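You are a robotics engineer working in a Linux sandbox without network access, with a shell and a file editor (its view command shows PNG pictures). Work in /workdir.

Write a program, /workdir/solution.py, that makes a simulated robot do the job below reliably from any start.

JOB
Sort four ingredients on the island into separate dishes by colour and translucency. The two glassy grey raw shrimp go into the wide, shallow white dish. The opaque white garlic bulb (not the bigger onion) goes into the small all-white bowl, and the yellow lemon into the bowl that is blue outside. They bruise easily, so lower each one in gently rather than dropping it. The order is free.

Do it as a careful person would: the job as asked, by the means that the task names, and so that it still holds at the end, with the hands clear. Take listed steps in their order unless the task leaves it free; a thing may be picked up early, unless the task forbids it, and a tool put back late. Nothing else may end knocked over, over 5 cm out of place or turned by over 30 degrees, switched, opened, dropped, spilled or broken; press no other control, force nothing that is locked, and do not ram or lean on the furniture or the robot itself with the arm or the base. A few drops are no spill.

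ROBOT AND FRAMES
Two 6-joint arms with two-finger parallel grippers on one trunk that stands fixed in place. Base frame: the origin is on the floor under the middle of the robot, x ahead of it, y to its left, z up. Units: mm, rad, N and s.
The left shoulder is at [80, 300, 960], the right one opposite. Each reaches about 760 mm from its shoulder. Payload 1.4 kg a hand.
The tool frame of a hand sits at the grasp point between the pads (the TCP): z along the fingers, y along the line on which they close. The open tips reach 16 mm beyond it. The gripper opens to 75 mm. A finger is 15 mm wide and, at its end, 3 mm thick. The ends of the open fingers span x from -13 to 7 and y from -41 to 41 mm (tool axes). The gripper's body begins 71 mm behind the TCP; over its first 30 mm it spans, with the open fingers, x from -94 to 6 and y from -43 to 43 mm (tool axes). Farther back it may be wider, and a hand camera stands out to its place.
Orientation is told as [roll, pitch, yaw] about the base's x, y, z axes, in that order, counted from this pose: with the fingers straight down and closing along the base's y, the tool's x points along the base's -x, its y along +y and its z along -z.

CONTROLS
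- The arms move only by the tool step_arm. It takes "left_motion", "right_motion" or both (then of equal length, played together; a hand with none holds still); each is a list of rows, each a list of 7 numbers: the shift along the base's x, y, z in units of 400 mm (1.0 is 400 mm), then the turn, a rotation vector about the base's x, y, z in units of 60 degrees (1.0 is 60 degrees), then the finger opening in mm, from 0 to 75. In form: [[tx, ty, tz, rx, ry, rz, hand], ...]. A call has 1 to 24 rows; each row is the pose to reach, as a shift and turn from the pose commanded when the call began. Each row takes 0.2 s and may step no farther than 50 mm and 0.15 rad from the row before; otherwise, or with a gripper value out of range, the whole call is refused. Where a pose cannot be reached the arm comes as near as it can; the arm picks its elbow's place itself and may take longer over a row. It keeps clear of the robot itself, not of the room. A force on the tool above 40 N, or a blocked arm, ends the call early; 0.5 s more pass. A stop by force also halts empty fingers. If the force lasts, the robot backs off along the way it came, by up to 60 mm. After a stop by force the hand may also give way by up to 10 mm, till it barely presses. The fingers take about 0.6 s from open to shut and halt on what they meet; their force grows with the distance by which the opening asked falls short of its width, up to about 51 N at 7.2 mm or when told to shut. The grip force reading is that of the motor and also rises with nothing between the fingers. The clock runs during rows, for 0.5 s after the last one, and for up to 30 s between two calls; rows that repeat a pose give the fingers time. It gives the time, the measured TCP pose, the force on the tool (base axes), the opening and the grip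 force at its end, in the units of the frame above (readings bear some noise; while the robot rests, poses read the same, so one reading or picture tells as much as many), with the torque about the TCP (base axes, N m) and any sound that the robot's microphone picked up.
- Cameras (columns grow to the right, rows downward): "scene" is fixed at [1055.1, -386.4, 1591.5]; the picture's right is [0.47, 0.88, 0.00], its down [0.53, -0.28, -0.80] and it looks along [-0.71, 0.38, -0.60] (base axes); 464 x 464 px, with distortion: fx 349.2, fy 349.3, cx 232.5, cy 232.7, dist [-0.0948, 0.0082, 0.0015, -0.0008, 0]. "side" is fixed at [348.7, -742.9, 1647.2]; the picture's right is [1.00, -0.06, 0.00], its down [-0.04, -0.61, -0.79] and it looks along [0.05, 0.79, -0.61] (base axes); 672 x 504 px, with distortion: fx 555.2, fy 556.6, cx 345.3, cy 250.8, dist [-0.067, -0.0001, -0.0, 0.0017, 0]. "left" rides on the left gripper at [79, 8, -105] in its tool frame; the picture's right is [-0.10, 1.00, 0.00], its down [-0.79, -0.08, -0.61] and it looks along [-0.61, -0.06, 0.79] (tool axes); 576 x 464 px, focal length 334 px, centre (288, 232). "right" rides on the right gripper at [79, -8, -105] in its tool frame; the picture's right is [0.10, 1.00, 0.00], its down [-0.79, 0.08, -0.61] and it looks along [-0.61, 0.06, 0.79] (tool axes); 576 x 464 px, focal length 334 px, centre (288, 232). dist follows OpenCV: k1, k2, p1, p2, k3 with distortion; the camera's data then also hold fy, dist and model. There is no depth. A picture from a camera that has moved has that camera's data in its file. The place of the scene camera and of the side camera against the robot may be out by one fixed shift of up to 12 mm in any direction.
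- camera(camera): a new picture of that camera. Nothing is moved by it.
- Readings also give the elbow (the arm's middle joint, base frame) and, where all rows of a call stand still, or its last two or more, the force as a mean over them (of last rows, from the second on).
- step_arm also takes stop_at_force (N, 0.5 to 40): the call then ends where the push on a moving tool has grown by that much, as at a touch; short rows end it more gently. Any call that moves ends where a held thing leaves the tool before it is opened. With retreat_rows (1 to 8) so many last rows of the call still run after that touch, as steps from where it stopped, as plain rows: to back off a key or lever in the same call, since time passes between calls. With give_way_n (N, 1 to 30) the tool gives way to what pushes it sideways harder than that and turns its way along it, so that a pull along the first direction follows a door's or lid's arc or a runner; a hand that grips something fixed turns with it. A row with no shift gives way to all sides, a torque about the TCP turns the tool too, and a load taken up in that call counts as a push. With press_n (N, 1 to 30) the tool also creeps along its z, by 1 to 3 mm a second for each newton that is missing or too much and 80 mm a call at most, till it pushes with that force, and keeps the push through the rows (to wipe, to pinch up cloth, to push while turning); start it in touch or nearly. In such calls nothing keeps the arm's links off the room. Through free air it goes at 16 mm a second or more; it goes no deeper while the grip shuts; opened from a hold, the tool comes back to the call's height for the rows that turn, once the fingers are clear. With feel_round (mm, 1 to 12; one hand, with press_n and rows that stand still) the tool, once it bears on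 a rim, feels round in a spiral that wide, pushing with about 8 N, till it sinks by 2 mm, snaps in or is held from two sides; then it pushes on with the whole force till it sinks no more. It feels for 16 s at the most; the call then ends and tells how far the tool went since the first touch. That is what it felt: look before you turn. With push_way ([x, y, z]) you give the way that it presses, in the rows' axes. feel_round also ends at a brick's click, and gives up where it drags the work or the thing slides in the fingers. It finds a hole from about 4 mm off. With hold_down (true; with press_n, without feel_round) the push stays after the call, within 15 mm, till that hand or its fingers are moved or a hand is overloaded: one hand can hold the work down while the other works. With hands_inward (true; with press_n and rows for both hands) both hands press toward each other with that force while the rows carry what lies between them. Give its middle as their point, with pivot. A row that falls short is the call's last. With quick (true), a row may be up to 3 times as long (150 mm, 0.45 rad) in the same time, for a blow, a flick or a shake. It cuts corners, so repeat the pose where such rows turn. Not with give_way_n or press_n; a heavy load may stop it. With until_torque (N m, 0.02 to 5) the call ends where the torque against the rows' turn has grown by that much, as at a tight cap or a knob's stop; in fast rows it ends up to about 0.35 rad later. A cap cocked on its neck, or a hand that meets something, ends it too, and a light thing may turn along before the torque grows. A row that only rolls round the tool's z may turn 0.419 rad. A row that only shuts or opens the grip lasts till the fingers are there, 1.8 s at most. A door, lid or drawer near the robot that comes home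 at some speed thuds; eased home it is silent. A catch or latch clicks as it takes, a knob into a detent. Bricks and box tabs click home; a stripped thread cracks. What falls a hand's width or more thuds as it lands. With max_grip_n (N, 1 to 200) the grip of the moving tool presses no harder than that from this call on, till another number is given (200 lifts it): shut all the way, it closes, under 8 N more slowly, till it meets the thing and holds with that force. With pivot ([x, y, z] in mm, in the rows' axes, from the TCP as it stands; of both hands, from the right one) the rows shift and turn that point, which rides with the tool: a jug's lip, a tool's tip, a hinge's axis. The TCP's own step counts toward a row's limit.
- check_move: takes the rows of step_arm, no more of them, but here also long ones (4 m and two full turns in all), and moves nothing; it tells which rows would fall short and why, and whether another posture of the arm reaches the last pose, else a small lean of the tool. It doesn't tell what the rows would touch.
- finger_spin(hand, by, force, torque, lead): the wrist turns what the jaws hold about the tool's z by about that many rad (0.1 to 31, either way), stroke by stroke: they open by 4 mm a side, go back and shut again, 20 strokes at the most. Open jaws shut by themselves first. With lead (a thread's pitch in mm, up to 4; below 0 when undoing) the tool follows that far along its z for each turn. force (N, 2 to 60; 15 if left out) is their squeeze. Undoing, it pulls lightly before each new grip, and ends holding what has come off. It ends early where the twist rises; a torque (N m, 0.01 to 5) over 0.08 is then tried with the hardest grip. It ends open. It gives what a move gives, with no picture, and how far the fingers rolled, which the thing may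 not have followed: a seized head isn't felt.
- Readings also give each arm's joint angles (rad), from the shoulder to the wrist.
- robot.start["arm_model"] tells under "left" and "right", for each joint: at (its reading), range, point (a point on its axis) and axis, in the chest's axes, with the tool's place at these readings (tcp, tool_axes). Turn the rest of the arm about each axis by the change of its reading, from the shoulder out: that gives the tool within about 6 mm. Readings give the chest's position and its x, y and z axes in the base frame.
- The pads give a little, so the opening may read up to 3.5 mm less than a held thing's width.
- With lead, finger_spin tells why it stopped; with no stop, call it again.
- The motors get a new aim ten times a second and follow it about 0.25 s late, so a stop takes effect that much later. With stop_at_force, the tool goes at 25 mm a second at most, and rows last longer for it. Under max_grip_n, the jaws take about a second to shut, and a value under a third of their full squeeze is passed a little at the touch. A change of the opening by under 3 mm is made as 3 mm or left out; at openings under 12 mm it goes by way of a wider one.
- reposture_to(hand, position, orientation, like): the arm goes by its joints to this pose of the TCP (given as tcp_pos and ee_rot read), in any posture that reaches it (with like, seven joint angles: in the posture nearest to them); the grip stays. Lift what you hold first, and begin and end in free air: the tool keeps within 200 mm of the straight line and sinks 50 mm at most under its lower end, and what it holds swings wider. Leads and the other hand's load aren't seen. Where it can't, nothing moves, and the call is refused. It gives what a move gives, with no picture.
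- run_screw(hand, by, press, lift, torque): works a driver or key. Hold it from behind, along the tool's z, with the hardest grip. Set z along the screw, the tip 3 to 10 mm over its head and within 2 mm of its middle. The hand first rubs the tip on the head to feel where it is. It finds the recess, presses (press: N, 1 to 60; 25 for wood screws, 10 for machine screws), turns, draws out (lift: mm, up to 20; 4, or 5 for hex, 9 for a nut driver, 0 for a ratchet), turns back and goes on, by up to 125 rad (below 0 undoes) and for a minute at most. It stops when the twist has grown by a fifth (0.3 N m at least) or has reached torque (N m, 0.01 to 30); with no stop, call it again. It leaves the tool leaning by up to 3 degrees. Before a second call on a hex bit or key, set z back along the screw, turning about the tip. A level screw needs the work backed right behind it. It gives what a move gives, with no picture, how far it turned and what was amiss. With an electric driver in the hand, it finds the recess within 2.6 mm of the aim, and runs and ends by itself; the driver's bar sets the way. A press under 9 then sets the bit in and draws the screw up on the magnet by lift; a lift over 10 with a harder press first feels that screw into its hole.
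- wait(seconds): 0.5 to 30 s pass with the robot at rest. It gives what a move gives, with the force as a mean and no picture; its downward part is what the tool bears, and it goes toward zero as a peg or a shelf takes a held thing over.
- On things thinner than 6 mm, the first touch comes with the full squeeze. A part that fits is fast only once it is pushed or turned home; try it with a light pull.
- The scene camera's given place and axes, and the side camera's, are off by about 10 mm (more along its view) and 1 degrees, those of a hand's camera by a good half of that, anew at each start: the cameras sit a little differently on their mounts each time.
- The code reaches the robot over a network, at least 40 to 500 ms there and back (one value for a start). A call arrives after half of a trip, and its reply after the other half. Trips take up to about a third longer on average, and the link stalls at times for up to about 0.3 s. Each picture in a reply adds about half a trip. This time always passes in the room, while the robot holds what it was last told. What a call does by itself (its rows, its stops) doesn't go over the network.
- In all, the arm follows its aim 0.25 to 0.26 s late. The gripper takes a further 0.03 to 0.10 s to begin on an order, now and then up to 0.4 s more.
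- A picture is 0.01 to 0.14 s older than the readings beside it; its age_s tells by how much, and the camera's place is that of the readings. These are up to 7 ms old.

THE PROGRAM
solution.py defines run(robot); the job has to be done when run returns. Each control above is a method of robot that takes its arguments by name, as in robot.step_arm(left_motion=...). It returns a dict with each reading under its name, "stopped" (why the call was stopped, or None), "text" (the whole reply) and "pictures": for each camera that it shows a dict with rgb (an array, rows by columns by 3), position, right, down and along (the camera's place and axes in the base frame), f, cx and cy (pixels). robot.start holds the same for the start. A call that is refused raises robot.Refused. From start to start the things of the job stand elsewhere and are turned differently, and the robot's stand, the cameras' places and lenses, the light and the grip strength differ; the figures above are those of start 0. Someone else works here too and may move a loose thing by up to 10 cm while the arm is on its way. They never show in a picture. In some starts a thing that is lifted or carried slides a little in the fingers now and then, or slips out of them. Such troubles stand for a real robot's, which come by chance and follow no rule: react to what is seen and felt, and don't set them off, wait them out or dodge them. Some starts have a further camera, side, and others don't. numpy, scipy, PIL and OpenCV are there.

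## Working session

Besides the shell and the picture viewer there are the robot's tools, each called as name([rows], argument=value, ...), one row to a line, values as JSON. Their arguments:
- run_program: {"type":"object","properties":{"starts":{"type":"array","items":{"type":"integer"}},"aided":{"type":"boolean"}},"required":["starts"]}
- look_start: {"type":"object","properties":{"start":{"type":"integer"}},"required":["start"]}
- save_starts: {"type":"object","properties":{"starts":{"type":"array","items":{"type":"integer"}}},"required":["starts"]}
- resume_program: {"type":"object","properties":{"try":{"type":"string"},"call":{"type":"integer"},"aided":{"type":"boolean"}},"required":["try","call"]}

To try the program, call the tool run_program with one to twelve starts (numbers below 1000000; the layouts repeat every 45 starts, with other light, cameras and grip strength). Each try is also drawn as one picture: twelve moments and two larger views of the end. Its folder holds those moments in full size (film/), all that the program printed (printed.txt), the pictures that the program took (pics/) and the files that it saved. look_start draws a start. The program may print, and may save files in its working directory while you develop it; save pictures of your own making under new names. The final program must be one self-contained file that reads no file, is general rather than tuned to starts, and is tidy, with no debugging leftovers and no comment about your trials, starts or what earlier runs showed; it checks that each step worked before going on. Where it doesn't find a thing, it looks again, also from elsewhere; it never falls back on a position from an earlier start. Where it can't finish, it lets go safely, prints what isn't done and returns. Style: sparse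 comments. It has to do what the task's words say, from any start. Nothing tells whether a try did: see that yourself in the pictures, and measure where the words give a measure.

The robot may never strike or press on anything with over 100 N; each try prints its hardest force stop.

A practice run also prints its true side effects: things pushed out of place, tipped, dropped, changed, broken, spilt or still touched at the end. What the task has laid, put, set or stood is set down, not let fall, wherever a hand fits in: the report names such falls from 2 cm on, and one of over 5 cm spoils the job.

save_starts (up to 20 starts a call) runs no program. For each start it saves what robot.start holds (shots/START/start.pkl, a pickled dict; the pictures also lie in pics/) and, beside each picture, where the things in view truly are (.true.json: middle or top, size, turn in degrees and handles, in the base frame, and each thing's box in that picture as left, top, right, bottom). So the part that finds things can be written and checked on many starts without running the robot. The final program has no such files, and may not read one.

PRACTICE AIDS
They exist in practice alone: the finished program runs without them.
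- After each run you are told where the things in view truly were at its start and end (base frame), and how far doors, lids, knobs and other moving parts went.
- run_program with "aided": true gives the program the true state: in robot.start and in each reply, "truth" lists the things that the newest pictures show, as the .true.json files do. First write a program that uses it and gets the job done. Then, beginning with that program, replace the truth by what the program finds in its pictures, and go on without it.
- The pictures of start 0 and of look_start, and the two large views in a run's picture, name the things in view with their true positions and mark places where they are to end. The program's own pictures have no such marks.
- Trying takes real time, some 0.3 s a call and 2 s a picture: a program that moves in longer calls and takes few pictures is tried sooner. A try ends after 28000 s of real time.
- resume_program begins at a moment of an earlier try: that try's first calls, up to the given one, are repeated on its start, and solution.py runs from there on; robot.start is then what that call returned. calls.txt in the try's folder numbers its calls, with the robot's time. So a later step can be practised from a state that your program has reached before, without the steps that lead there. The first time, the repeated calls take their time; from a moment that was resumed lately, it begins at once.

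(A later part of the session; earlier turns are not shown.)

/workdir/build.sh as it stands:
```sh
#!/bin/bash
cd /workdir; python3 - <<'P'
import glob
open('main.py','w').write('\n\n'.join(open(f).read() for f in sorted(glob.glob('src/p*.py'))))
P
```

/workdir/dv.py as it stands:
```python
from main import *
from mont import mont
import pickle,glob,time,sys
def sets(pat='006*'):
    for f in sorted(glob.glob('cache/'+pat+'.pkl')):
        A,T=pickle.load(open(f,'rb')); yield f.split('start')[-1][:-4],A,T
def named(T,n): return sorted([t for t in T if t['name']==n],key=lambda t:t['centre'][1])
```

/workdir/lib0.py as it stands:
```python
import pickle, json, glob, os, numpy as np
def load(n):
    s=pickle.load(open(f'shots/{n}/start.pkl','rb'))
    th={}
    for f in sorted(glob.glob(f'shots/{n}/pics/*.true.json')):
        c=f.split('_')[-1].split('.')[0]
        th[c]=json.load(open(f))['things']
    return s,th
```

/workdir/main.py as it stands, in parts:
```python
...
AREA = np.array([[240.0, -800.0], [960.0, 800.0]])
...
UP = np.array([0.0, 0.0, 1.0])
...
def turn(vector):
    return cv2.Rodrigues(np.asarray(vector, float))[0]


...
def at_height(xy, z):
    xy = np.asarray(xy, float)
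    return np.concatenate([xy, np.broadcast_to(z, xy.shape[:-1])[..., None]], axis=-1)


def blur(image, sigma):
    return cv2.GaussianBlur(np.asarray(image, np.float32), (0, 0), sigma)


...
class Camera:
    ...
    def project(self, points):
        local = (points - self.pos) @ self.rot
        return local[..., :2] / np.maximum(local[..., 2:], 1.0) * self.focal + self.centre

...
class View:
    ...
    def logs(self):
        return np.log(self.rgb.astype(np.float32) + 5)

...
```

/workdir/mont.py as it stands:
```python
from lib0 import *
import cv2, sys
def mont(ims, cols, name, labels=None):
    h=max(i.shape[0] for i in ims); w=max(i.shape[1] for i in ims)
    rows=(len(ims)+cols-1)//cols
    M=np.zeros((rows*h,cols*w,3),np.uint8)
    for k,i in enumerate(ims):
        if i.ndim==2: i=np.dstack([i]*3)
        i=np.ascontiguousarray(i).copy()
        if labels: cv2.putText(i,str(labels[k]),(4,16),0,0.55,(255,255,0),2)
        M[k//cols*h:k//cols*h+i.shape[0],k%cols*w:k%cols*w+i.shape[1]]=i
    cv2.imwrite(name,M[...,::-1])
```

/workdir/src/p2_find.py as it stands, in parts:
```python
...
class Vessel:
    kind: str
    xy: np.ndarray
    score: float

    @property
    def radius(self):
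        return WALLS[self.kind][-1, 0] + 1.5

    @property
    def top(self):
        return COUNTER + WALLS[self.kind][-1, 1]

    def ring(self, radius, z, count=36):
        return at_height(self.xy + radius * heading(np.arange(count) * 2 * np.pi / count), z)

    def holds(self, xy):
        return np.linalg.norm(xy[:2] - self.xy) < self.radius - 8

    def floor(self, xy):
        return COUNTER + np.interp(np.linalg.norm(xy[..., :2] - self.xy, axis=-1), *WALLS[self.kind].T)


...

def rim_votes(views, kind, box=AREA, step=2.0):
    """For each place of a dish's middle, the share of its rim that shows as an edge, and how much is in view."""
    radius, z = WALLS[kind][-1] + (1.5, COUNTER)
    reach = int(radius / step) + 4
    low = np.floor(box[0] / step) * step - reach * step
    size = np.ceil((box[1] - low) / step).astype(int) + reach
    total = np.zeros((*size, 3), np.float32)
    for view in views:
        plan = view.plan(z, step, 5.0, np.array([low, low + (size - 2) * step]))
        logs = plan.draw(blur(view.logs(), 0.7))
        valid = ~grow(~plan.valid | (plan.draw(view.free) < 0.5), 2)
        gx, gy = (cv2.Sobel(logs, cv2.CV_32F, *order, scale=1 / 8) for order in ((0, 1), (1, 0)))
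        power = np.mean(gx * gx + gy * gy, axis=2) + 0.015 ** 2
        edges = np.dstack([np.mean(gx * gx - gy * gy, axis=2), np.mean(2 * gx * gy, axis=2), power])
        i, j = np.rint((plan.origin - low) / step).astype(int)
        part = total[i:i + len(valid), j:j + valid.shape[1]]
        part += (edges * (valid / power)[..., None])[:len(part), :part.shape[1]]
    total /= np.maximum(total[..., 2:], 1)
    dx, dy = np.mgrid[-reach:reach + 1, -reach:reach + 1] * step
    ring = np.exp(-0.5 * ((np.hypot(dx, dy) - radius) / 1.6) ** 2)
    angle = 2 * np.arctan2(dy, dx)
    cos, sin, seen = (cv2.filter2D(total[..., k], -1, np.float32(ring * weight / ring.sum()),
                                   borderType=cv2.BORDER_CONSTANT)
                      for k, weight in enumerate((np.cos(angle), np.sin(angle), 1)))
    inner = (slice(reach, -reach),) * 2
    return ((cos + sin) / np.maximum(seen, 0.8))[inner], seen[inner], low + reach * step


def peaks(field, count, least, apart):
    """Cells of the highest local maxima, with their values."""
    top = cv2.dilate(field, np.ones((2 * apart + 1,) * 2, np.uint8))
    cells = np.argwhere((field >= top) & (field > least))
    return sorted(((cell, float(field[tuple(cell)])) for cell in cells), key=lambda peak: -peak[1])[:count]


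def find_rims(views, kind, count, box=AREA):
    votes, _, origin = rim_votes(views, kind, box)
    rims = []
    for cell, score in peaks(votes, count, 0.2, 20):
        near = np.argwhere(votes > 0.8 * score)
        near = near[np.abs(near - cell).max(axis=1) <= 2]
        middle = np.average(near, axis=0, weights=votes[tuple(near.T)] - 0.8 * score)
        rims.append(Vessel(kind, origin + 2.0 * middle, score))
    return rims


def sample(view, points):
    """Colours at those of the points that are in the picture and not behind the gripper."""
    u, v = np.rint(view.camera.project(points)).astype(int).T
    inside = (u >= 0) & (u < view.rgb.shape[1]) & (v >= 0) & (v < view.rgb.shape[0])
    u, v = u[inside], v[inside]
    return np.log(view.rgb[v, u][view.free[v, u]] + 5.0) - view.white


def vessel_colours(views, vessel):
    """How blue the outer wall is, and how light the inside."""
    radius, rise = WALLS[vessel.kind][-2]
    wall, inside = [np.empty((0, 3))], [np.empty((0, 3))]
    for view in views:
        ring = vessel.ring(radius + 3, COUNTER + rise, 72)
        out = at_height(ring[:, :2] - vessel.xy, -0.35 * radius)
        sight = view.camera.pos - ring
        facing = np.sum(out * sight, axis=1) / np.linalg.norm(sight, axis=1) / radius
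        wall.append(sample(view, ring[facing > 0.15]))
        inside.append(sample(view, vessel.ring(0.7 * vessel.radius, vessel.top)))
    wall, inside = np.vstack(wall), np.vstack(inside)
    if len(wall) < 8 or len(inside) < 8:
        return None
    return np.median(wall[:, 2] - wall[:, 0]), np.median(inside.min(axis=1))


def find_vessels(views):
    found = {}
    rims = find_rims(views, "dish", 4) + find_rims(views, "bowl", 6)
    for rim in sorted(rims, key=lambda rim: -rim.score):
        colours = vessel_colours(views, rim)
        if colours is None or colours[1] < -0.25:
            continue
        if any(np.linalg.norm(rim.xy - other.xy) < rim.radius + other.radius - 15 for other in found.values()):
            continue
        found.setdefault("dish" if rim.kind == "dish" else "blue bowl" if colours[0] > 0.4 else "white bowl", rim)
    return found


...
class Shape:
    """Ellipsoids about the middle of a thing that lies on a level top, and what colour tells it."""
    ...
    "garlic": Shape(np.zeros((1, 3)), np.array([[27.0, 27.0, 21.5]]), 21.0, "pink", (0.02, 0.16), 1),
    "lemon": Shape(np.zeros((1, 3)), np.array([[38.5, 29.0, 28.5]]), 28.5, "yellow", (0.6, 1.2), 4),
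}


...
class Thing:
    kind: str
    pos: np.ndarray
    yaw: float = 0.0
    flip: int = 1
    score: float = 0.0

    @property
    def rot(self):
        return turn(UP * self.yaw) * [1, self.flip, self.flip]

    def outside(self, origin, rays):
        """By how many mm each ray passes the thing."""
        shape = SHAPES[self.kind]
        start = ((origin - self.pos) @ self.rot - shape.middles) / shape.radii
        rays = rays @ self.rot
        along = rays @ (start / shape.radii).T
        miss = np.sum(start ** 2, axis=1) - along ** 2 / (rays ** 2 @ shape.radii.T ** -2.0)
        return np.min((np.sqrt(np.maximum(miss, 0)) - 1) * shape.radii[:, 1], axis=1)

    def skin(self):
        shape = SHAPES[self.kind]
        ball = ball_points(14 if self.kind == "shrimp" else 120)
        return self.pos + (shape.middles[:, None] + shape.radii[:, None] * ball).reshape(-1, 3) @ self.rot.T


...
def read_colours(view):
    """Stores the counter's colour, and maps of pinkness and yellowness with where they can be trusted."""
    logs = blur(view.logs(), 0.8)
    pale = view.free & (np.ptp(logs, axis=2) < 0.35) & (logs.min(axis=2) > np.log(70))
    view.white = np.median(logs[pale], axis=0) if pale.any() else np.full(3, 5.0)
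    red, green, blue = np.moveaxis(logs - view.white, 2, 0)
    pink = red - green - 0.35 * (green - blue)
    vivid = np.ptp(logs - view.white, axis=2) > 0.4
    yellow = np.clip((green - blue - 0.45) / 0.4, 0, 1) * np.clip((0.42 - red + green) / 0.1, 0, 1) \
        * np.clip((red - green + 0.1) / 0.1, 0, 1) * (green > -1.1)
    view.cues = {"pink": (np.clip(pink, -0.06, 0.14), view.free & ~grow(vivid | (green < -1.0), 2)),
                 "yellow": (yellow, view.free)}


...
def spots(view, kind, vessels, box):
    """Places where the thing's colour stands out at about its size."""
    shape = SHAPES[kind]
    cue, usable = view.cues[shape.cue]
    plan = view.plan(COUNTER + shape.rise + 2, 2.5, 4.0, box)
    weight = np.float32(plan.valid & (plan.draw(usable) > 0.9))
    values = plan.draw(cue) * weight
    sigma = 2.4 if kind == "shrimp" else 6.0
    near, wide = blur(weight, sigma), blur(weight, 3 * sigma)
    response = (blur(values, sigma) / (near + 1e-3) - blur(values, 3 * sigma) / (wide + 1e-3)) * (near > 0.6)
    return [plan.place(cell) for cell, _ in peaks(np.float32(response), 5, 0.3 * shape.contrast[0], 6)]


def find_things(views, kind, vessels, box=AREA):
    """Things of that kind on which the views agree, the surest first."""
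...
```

```bash
cd /workdir && python3 - <<'E'
s=open('src/p2_find.py').read()
a=s.index("def find_rims("); b=s.index("def sample(")
s=s[:a]+'''def rim_edges(view, vessel):
    """For each point of the rim, how clearly an edge runs along it; NaN where it is out of sight."""
    ring = vessel.ring(vessel.radius, vessel.top, 72)
    pixels = view.camera.project(ring)
    sight = view.camera.pos - at_height(vessel.xy, vessel.top)
    shown = in_picture(view, ring) & (sight[2] > 0.26 * np.linalg.norm(sight))
    along = (np.roll(pixels, -1, axis=0) - np.roll(pixels, 1, axis=0))[shown]
    along /= np.linalg.norm(along, axis=1, keepdims=True) + 1e-6
    across = along[:, ::-1] * (1, -1)
    u, v = np.int32(np.rint(pixels[shown] + across * np.array([-1.5, 0, 1.5])[:, None, None])).T
    slopes = view.slopes[v, u].astype(float)
    true, false = (np.mean(np.einsum("pkcd,pd->pkc", slopes, way) ** 2, axis=(1, 2)) for way in (across, along))
    edges = np.full(len(ring), np.nan)
    edges[shown] = (true - 3 * false) / (true + 3 * false + 0.008 ** 2)
    return edges


def rim_score(views, vessel, least_seen):
    edges = np.array([rim_edges(view, vessel) for view in views])
    counts = np.sum(~np.isnan(edges), axis=0)
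    total = np.sum(np.nansum(edges, axis=0) / np.maximum(counts, 1))
    return float(total / max(np.count_nonzero(counts), least_seen * len(counts)))


def find_rims(views, kind, box=AREA, least_seen=0.8):
    votes, origin = rim_votes(views, kind, box, least_seen)
    rims = []
    for cell, vote in peaks(votes, 5, 0.2, 20):
        near = np.argwhere(votes > 0.8 * vote)
        near = near[np.abs(near - cell).max(axis=1) <= 2]
        rim = Vessel(kind, origin + 2.0 * np.average(near, axis=0, weights=votes[tuple(near.T)] - 0.8 * vote))
        rim.score = rim_score(views, rim, least_seen)
        rims.append(rim)
    return sorted((rim for rim in rims if rim.score > 0.5), key=lambda rim: -rim.score)


def in_picture(view, points):
    """Which of the points are in the picture and not behind the gripper."""
    pixels = np.rint(view.camera.project(points)).astype(int)
    size = np.array(view.free.shape[::-1])
    u, v = np.clip(pixels, 0, size - 1).T
    ahead = (points - view.camera.pos) @ view.camera.rot[:, 2] > 30
    return ahead & np.all((pixels > 3) & (pixels < size - 4), axis=1) & view.free[v, u]


'''+s[b:]
a=s.index("def sample("); b=s.index("def vessel_colours(")
s=s[:a]+'''def sample(view, points):
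    u, v = np.rint(view.camera.project(points[in_picture(view, points)])).astype(int).T
    return np.log(view.rgb[v, u] + 5.0) - view.white


'''+s[b:]
s=s.replace("    score: float\n\n    @property\n    def radius","    score: float = 0.0\n\n    @property\n    def radius")
s=s.replace('''def rim_votes(views, kind, box=AREA, step=2.0):
    """For each place of a dish's middle, the share of its rim that shows as an edge, and how much is in view."""''','''def rim_votes(views, kind, box, least_seen, step=2.0):
    """For each place of a dish's middle, the share of its rim that shows as an edge."""''')
s=s.replace("((cos + sin) / np.maximum(seen, 0.8))[inner], seen[inner], low","((cos + sin) / np.maximum(seen, least_seen))[inner], low")
s=s.replace('find_rims(views, "dish", 4) + find_rims(views, "bowl", 6)','find_rims(views, "dish") + find_rims(views, "bowl")')
s=s.replace("colours[1] < -0.25","colours[1] < -0.15")
s=s.replace('''    logs = blur(view.logs(), 0.8)
    pale =''','''    logs = blur(view.logs(), 0.8)
    view.slopes = np.stack([cv2.Sobel(logs, cv2.CV_32F, *order, scale=1 / 8) for order in ((1, 0), (0, 1))],
                           axis=-1).astype(np.float16)
    pale =''')
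s=s.replace('''    "lemon": Shape(np.zeros((1, 3)), np.array([[38.5, 29.0, 28.5]]), 28.5, "yellow", (0.6, 1.2), 4),
''','''    "lemon": Shape(np.zeros((1, 3)), np.array([[38.5, 29.0, 28.5]]), 28.5, "yellow", (0.6, 1.2), 4),
    "jar lid": Shape(np.zeros((1, 3)), np.array([[21.0, 21.0, 13.0]]), 94.0, "yellow", (0.5, 1.2), 1),
''')
s=s.replace('sigma = 2.4 if kind == "shrimp" else 6.0','sigma = shape.radii.min(axis=1).max() / 10 + 1.8 if kind == "shrimp" else shape.radii[0, 1] / 4.6')
open('src/p2_find.py','w').write(s)
E
./build.sh; cat > t_th.py <<'E'
from dv import *
NAMES={'shrimp':'peeled shrimp','garlic':'garlic bulb','lemon':'lemon','jar lid':'lid'}
for n,A,T in sets():
    for v in A.views: read_colours(v)
    t=time.time()
    V=find_vessels(A.views)
    tr=np.array([named(T,'shrimp dish')[0]['centre'][:2]]+[x['centre'][:2] for x in named(T,'cereal bowl')])
    es=np.array([V[k].xy for k in('dish','white bowl','blue bowl')])
    H=(tr-tr.mean(0)).T@(es-es.mean(0)); a=np.arctan2(H[0,1]-H[1,0],H[0,0]+H[1,1]); R=turn(UP*a)[:2,:2]
    f=lambda p:(np.array(p[:2])-tr.mean(0))@R.T+es.mean(0)
    print(n,'ves',round(time.time()-t,1),[(k,round(v.score,2)) for k,v in V.items()],np.round([f(p)-e for p,e in zip(tr,es)],1).tolist(),'yaw',np.degrees(a).round(1))
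    for kind,name in NAMES.items():
        t=time.time(); out=[]
        for th in find_things(A.views,kind,list(V.values()))[:5]:
            tt=min(named(T,name),key=lambda x:np.linalg.norm(f(x['centre'])-th.pos[:2]))
            d=th.pos[:2]-f(tt['centre'])
            out.append(f"{th.score:.2f}/{len(th.all)} "+(f"OK{d.round(1)} y{(np.degrees(th.yaw-a)-tt['yaw']+180)%360-180:.0f} f{th.flip}" if np.linalg.norm(d)<15 else f"X{th.pos[:2].round()}"))
        print('   ',kind,round(time.time()-t,1),' | '.join(out))
E
python3 t_th.py
```

```text
14 ves 0.6 [('white bowl', 0.9), ('dish', 0.82), ('blue bowl', 0.77)] [[0.8, 0.6], [-0.2, -0.3], [-0.7, -0.3]] yaw -1.9
    shrimp 3.2 0.88/9 OK[-2.8  4.1] y-21 f1 | 0.87/6 OK[-2.3  1.5] y-18 f1 | 0.65/1 X[ 598. -761.] | 0.63/2 X[569. 711.] | 0.63/3 X[813. 376.]
    garlic 0.7 0.92/5 OK[-5.4  3.5] y160 f1 | 0.63/1 X[576. 381.] | 0.57/6 X[423. 183.] | 0.53/9 X[ 435. -168.]
    lemon 0.3 0.92/9 OK[0.7 1.6] y-4 f1 | 0.91/1 X[ 603. -672.] | 0.86/1 X[ 607. -582.]
    jar lid 0.3 0.96/1 OK[-1.4  2.3] y-88 f1 | 0.95/1 OK[-1.4  1.5] y-88 f1 | 0.26/7 X[504. 199.] | 0.26/6 X[475. 183.] | 0.20/7 X[478. 204.]
17 ves 0.6 [('white bowl', 0.9), ('dish', 0.74), ('blue bowl', 0.68)] [[-1.3, -0.8], [-0.1, -0.4], [1.4, 1.2]] yaw 0.0
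    shrimp 2.9 0.86/8 OK[-0.8  1.6] y-3 f1 | 0.77/5 OK[10.1  9.9] y98 f-1 | 0.58/1 X[506. 506.] | 0.56/2 X[748. 507.] | 0.55/1 X[494. 685.]
    garlic 0.6 0.89/8 OK[-4.1  0.9] y-128 f1
    lemon 0.4 0.92/5 OK[3.5 1.6] y-1 f1 | 0.54/3 X[ 506. -522.] | 0.47/4 X[ 597. -530.] | 0.43/4 X[ 578. -417.] | 0.40/5 X[ 550. -422.]
    jar lid 0.3 0.95/4 OK[-3.8  2.6] y-90 f1 | 0.95/4 OK[-2.5  1.7] y-90 f1 | 0.32/4 X[443. 364.] | 0.31/5 X[469. 379.] | 0.30/4 X[408. 377.]
22 ves 0.6 [('white bowl', 0.86), ('dish', 0.79), ('blue bowl', 0.79)] [[0.0, 0.6], [0.2, 0.1], [-0.2, -0.7]] yaw -1.3
    shrimp 3.6 0.86/4 OK[-3.7  1.8] y-19 f1 | 0.81/9 OK[-0.4  4.5] y33 f1 | 0.57/2 X[765. 393.] | 0.55/4 X[523. 397.] | 0.54/2 X[512. 580.]
    garlic 0.7 0.92/5 OK[-4.3  4.1] y71 f1 | 0.55/9 X[524. 267.]
    lemon 0.2 0.91/2 OK[-6.  -0.8] y179 f1 | 0.85/1 X[ 535. -662.]
    jar lid 0.2 0.95/1 OK[-2.4  1.6] y-89 f1 | 0.95/1 OK[-1.7  1.2] y-89 f1 | 0.49/2 X[331. 288.] | 0.47/3 X[370. 271.] | 0.46/3 X[337. 142.]
3 ves 0.6 [('white bowl', 0.88), ('blue bowl', 0.83), ('dish', 0.81)] [[-0.6, 0.1], [0.3, 0.1], [0.3, -0.3]] yaw 1.4
    shrimp 3.8 0.92/3 OK[-1.6 -0.3] y1 f1 | 0.90/7 OK[0.2 1. ] y-2 f1 | 0.76/1 X[754. 440.] | 0.73/2 X[479. 700.] | 0.69/1 X[722. 717.]
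    garlic 0.8 0.93/5 OK[-4.7  5.3] y43 f1 | 0.67/3 X[500. 361.] | 0.50/7 X[397. 155.]
    lemon 0.2 0.93/3 OK[-1.3 -3.3] y-171 f1 | 0.84/1 X[ 558. -716.] | 0.44/2 X[ 607. -616.]
    jar lid 0.2 0.97/1 OK[-1.7  1.5] y-91 f1 | 0.95/1 OK[-2.1  1.4] y-91 f1 | 0.62/3 X[299. 268.] | 0.46/3 X[305. 244.]
35 ves 0.6 [('white bowl', 0.85), ('blue bowl', 0.79), ('dish', 0.72)] [[1.2, 0.9], [0.2, 0.4], [-1.4, -1.3]] yaw -2.0
    shrimp 3.1 0.88/5 OK[-3.  -0.9] y3 f1 | 0.87/12 OK[-3.   2.4] y-0 f1 | 0.67/1 X[755. 628.] | 0.65/2 X[513. 623.] | 0.56/5 X[514. 285.]
    garlic 0.7 0.84/2 OK[-2.3  1.5] y-153 f1 | 0.66/1 X[506. 587.] | 0.62/2 X[512. 286.] | 0.50/5 X[ 359. -331.]
    lemon 0.3 0.90/8 OK[1.4 4. ] y8 f1 | 0.83/1 X[ 551. -716.]
    jar lid 0.3 0.97/2 OK[ 0.4 -5.3] y-88 f1 | 0.96/1 OK[-0.5 -3. ] y-88 f1 | 0.44/3 X[346. 187.] | 0.25/4 X[349. 161.] | 0.25/4 X[351.  61.]
37 ves 0.6 [('white bowl', 0.9), ('dish', 0.82), ('blue bowl', 0.78)] [[-1.3, 0.1], [0.7, 0.3], [0.6, -0.4]] yaw -0.1
    shrimp 3.5 0.86/7 OK[0.8 2.4] y-2 f1 | 0.86/7 OK[-5.5  4. ] y-14 f1 | 0.63/5 X[647. 505.] | 0.60/2 X[650. 571.] | 0.58/4 X[652. 542.]
    garlic 0.5 0.91/9 OK[-5.4  0.6] y-99 f1
    lemon 0.3 0.91/4 OK[4.8 3.1] y-5 f1 | 0.87/1 X[ 713. -604.] | 0.85/1 X[ 785. -496.]
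    jar lid 0.2 0.97/3 OK[-6.8  0.6] y-90 f1 | 0.96/2 OK[-4.9  1.1] y-90 f1 | 0.43/4 X[494. 368.] | 0.39/4 X[436. 369.] | 0.30/4 X[472. 374.]
41 ves 0.6 [('white bowl', 0.9), ('dish', 0.8), ('blue bowl', 0.75)] [[-0.0, 0.8], [0.4, -0.1], [-0.4, -0.7]] yaw -0.3
    shrimp 3.7 0.89/11 OK[-2.8  3.5] y-23 f1 | 0.89/4 OK[-2.6  1.2] y-1 f1 | 0.80/1 X[716. 712.] | 0.62/1 X[545. 582.] | 0.54/2 X[ 514. -533.]
    garlic 0.8 0.91/1 OK[-3.2  3.9] y167 f1 | 0.76/1 X[539. 554.] | 0.67/2 X[555. 253.] | 0.52/5 X[ 495. -368.] | 0.42/10 X[586.  75.]
    lemon 0.2 0.90/8 OK[-4.5  2.8] y3 f1
    jar lid 0.2 0.96/1 OK[-0.2  0.1] y-89 f1 | 0.27/5 X[358. 216.] | 0.20/5 X[397.  93.] | 0.20/5 X[363.  92.] | 0.19/7 X[393. 215.]
5 ves 0.6 [('white bowl', 0.88), ('blue bowl', 0.82), ('dish', 0.72)] [[0.7, 0.8], [0.3, 0.2], [-1.0, -1.0]] yaw 0.9
    shrimp 3.3 0.88/7 OK[-2.9  2.6] y-16 f1 | 0.83/2 OK[-2.1  1.8] y-5 f1 | 0.64/2 X[444. 657.] | 0.60/1 X[486. 650.] | 0.59/1 X[623. 655.]
    garlic 0.7 0.92/6 OK[-4.9 -1. ] y-103 f1 | 0.23/7 X[408. 250.] | 0.16/5 X[ 520. -395.]
    lemon 0.4 0.86/1 OK[-4.6  3.1] y-9 f1 | 0.32/4 X[ 470. -327.] | 0.27/5 X[ 469. -300.] | 0.26/7 X[ 509. -198.] | 0.20/9 X[ 573. -204.]
    jar lid 0.2 0.95/7 OK[-2.7  0.7] y-91 f1 | 0.94/3 OK[-3.3  1.2] y-91 f1 | 0.70/1 X[275. 473.]
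56 ves 0.6 [('white bowl', 0.88), ('blue bowl', 0.81), ('dish', 0.78)] [[0.1, 1.1], [0.2, -0.0], [-0.3, -1.1]] yaw -0.2
    shrimp 3.2 0.90/4 OK[-4.7  1.1] y-2 f1 | 0.81/8 OK[ 8.1 -2.6] y111 f-1 | 0.65/2 X[546. 683.] | 0.55/3 X[800. 352.] | 0.54/5 X[550. 464.]
    garlic 0.6 0.93/6 OK[-6.5  1.6] y13 f1 | 0.63/2 X[557. 353.] | 0.35/7 X[420.  75.]
    lemon 0.2 0.90/6 OK[ 0.  -1.9] y-173 f1
    jar lid 0.2 0.36/4 X[358. 305.] | 0.33/4 X[396. 306.] | 0.25/4 X[368. 275.] | 0.20/6 X[369. 172.]
6 ves 0.6 [('white bowl', 0.87), ('dish', 0.75), ('blue bowl', 0.7)] [[0.7, 0.9], [0.3, 0.5], [-1.0, -1.3]] yaw 1.5
    shrimp 3.9 0.88/8 OK[-2.3  4.9] y-17 f1 | 0.84/6 OK[0.4 6.3] y-17 f1 | 0.58/1 X[525. 601.] | 0.57/3 X[785. 423.] | 0.56/5 X[531. 443.]
    garlic 0.7 0.87/7 OK[-7.6  2.3] y-173 f1 | 0.66/1 X[542. 412.] | 0.54/7 X[406. 219.]
    lemon 0.2 0.93/1 X[ 628. -649.] | 0.90/5 OK[0.7 2.5] y166 f1 | 0.88/1 X[ 627. -557.]
    jar lid 0.2 0.96/3 OK[-2.6 -0.9] y-91 f1 | 0.95/1 OK[-4.6  0.5] y-91 f1 | 0.53/2 X[329. 311.] | 0.46/3 X[366. 330.] | 0.23/5 X[338. 181.]
```

```bash
cd /workdir && python3 - <<'E'
from lib0 import *
s,th=load(0)
for k,v in s['arm_model']['left'].items(): print(k,np.round(v,3).tolist() if not isinstance(v,str) else v)
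print([k for k in s])
import collections
R=collections.defaultdict(list)
for n in range(45):
    s,th=load(n)
    T={(t['name'],tuple(t['centre'])):t for c in th.values() for t in c}
    for t in T.values():
        if t['foot_top_z'][1]>990 and t['centre'][0]<1000 and abs(t['centre'][1])<900: R[t['name']].append(t['centre'][:2]+[t['foot_top_z'][1],max(t['size'][:2])])
for k,v in R.items():
    v=np.array(v); print(k,len(v),v.min(0),v.max(0))
E
cat runs/006_start14/calls.txt | head -8; ls runs/006_start14
```

```text
at [0.006, 0.084, 0.0, 1.528, 1.526, 1.576, -0.005]
range [[-2.583, 3.019], [-1.536, 2.059], [0.0, 0.0], [0.035, 3.054], [-1.536, 1.536], [0.035, 3.107], [-2.059, 2.059]]
point [[60.0, 300.0, -40.9], [80.0, 299.9, 0.0], [80.0, 299.9, 0.0], [102.2, 299.7, 263.1], [349.5, 298.2, 312.8], [389.2, 298.0, 238.9], [349.8, 298.4, 203.5]]
axis [[0.0, 0.0, -1.0], [0.006, 1.0, 0.0], [0.0, 0.0, 0.0], [0.006, 1.0, 0.0], [0.006, 1.0, 0.0], [1.0, -0.006, 0.003], [-0.003, -0.005, 1.0]]
1 1.9 s step_arm
2 3.5 s step_arm
3 3.9 s camera
4 4.5 s camera
5 6.3 s step_arm
6 6.7 s camera
7 7.2 s camera
8 9.0 s step_arm
calls.txt
film
film.png
log.pkl
pics
printed.txt
solution.pyTraceback (most recent call last):
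  File "<stdin>", line 3, in <module>
    return _wrapfunc(a, 'round', decimals=decimals, out=out)
    return _wrapit(obj, method, *args, **kwds)
    result = getattr(arr, method)(*args, **kwds)
numpy._core._exceptions._UFuncOutputCastingError: Cannot cast ufunc 'multiply' output from dtype('float64') to dtype('bool') with casting rule 'same_kind'
```

```bash
cd /workdir && python3 - <<'E'
from lib0 import *
s,th=load(0)
for k,v in list(s['arm_model']['left'].items())[4:]: print(k,v)
print([k for k in s])
import collections
R=collections.defaultdict(list)
for n in range(45):
    s,th=load(n)
    T={(t['name'],tuple(t['centre'])):t for c in th.values() for t in c}
    for t in T.values():
        if t['foot_top_z'][1]>990 and t['centre'][0]<1000 and abs(t['centre'][1])<900: R[t['name']].append(t['centre'][:2]+[t['foot_top_z'][1],max(t['size'][:2])])
for k,v in R.items():
    v=np.array(v); print(k,len(v),v.min(0),v.max(0))
E
```

```text
slides [False, False, False, False, False, False, False]
tcp [306.3, 299.5, 72.4]
tool_axes [[-0.9999, 0.0115, -0.0033], [0.0115, 0.9999, 0.0048], [0.0034, 0.0048, -1.0]]
['stopped', 'text', 'clock', 'left_tcp_pos', 'left_ee_rot', 'left_ft_force', 'left_wrist_torque', 'left_finger_gap', 'left_grasp_force', 'left_joint angles', 'left_elbow', 'right_tcp_pos', 'right_ee_rot', 'right_ft_force', 'right_wrist_torque', 'right_finger_gap', 'right_grasp_force', 'right_joint angles', 'right_elbow', 'chest position', 'chest axes', 'pictures', 'arm_model']
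lid 106 [ 400. -850. 1013.   28.] [ 640. -230. 1096.   39.]
paprika jar 45 [ 410. -700. 1010.   43.] [ 610. -300. 1010.   43.]
oregano jar 45 [ 440. -630. 1010.   43.] [ 640. -230. 1010.   43.]
salt shaker 45 [ 430. -770.  998.   42.] [ 630. -370.  998.   42.]
pepper mill 40 [ 380. -850. 1090.   56.] [ 580. -450. 1090.   56.]
hot sauce bottle 18 [ 400. -850. 1093.   46.] [ 500. -550. 1093.   46.]
kitchen roll 2 [ 380. -810. 1140.  112.] [ 430. -760. 1140.  112.]
```

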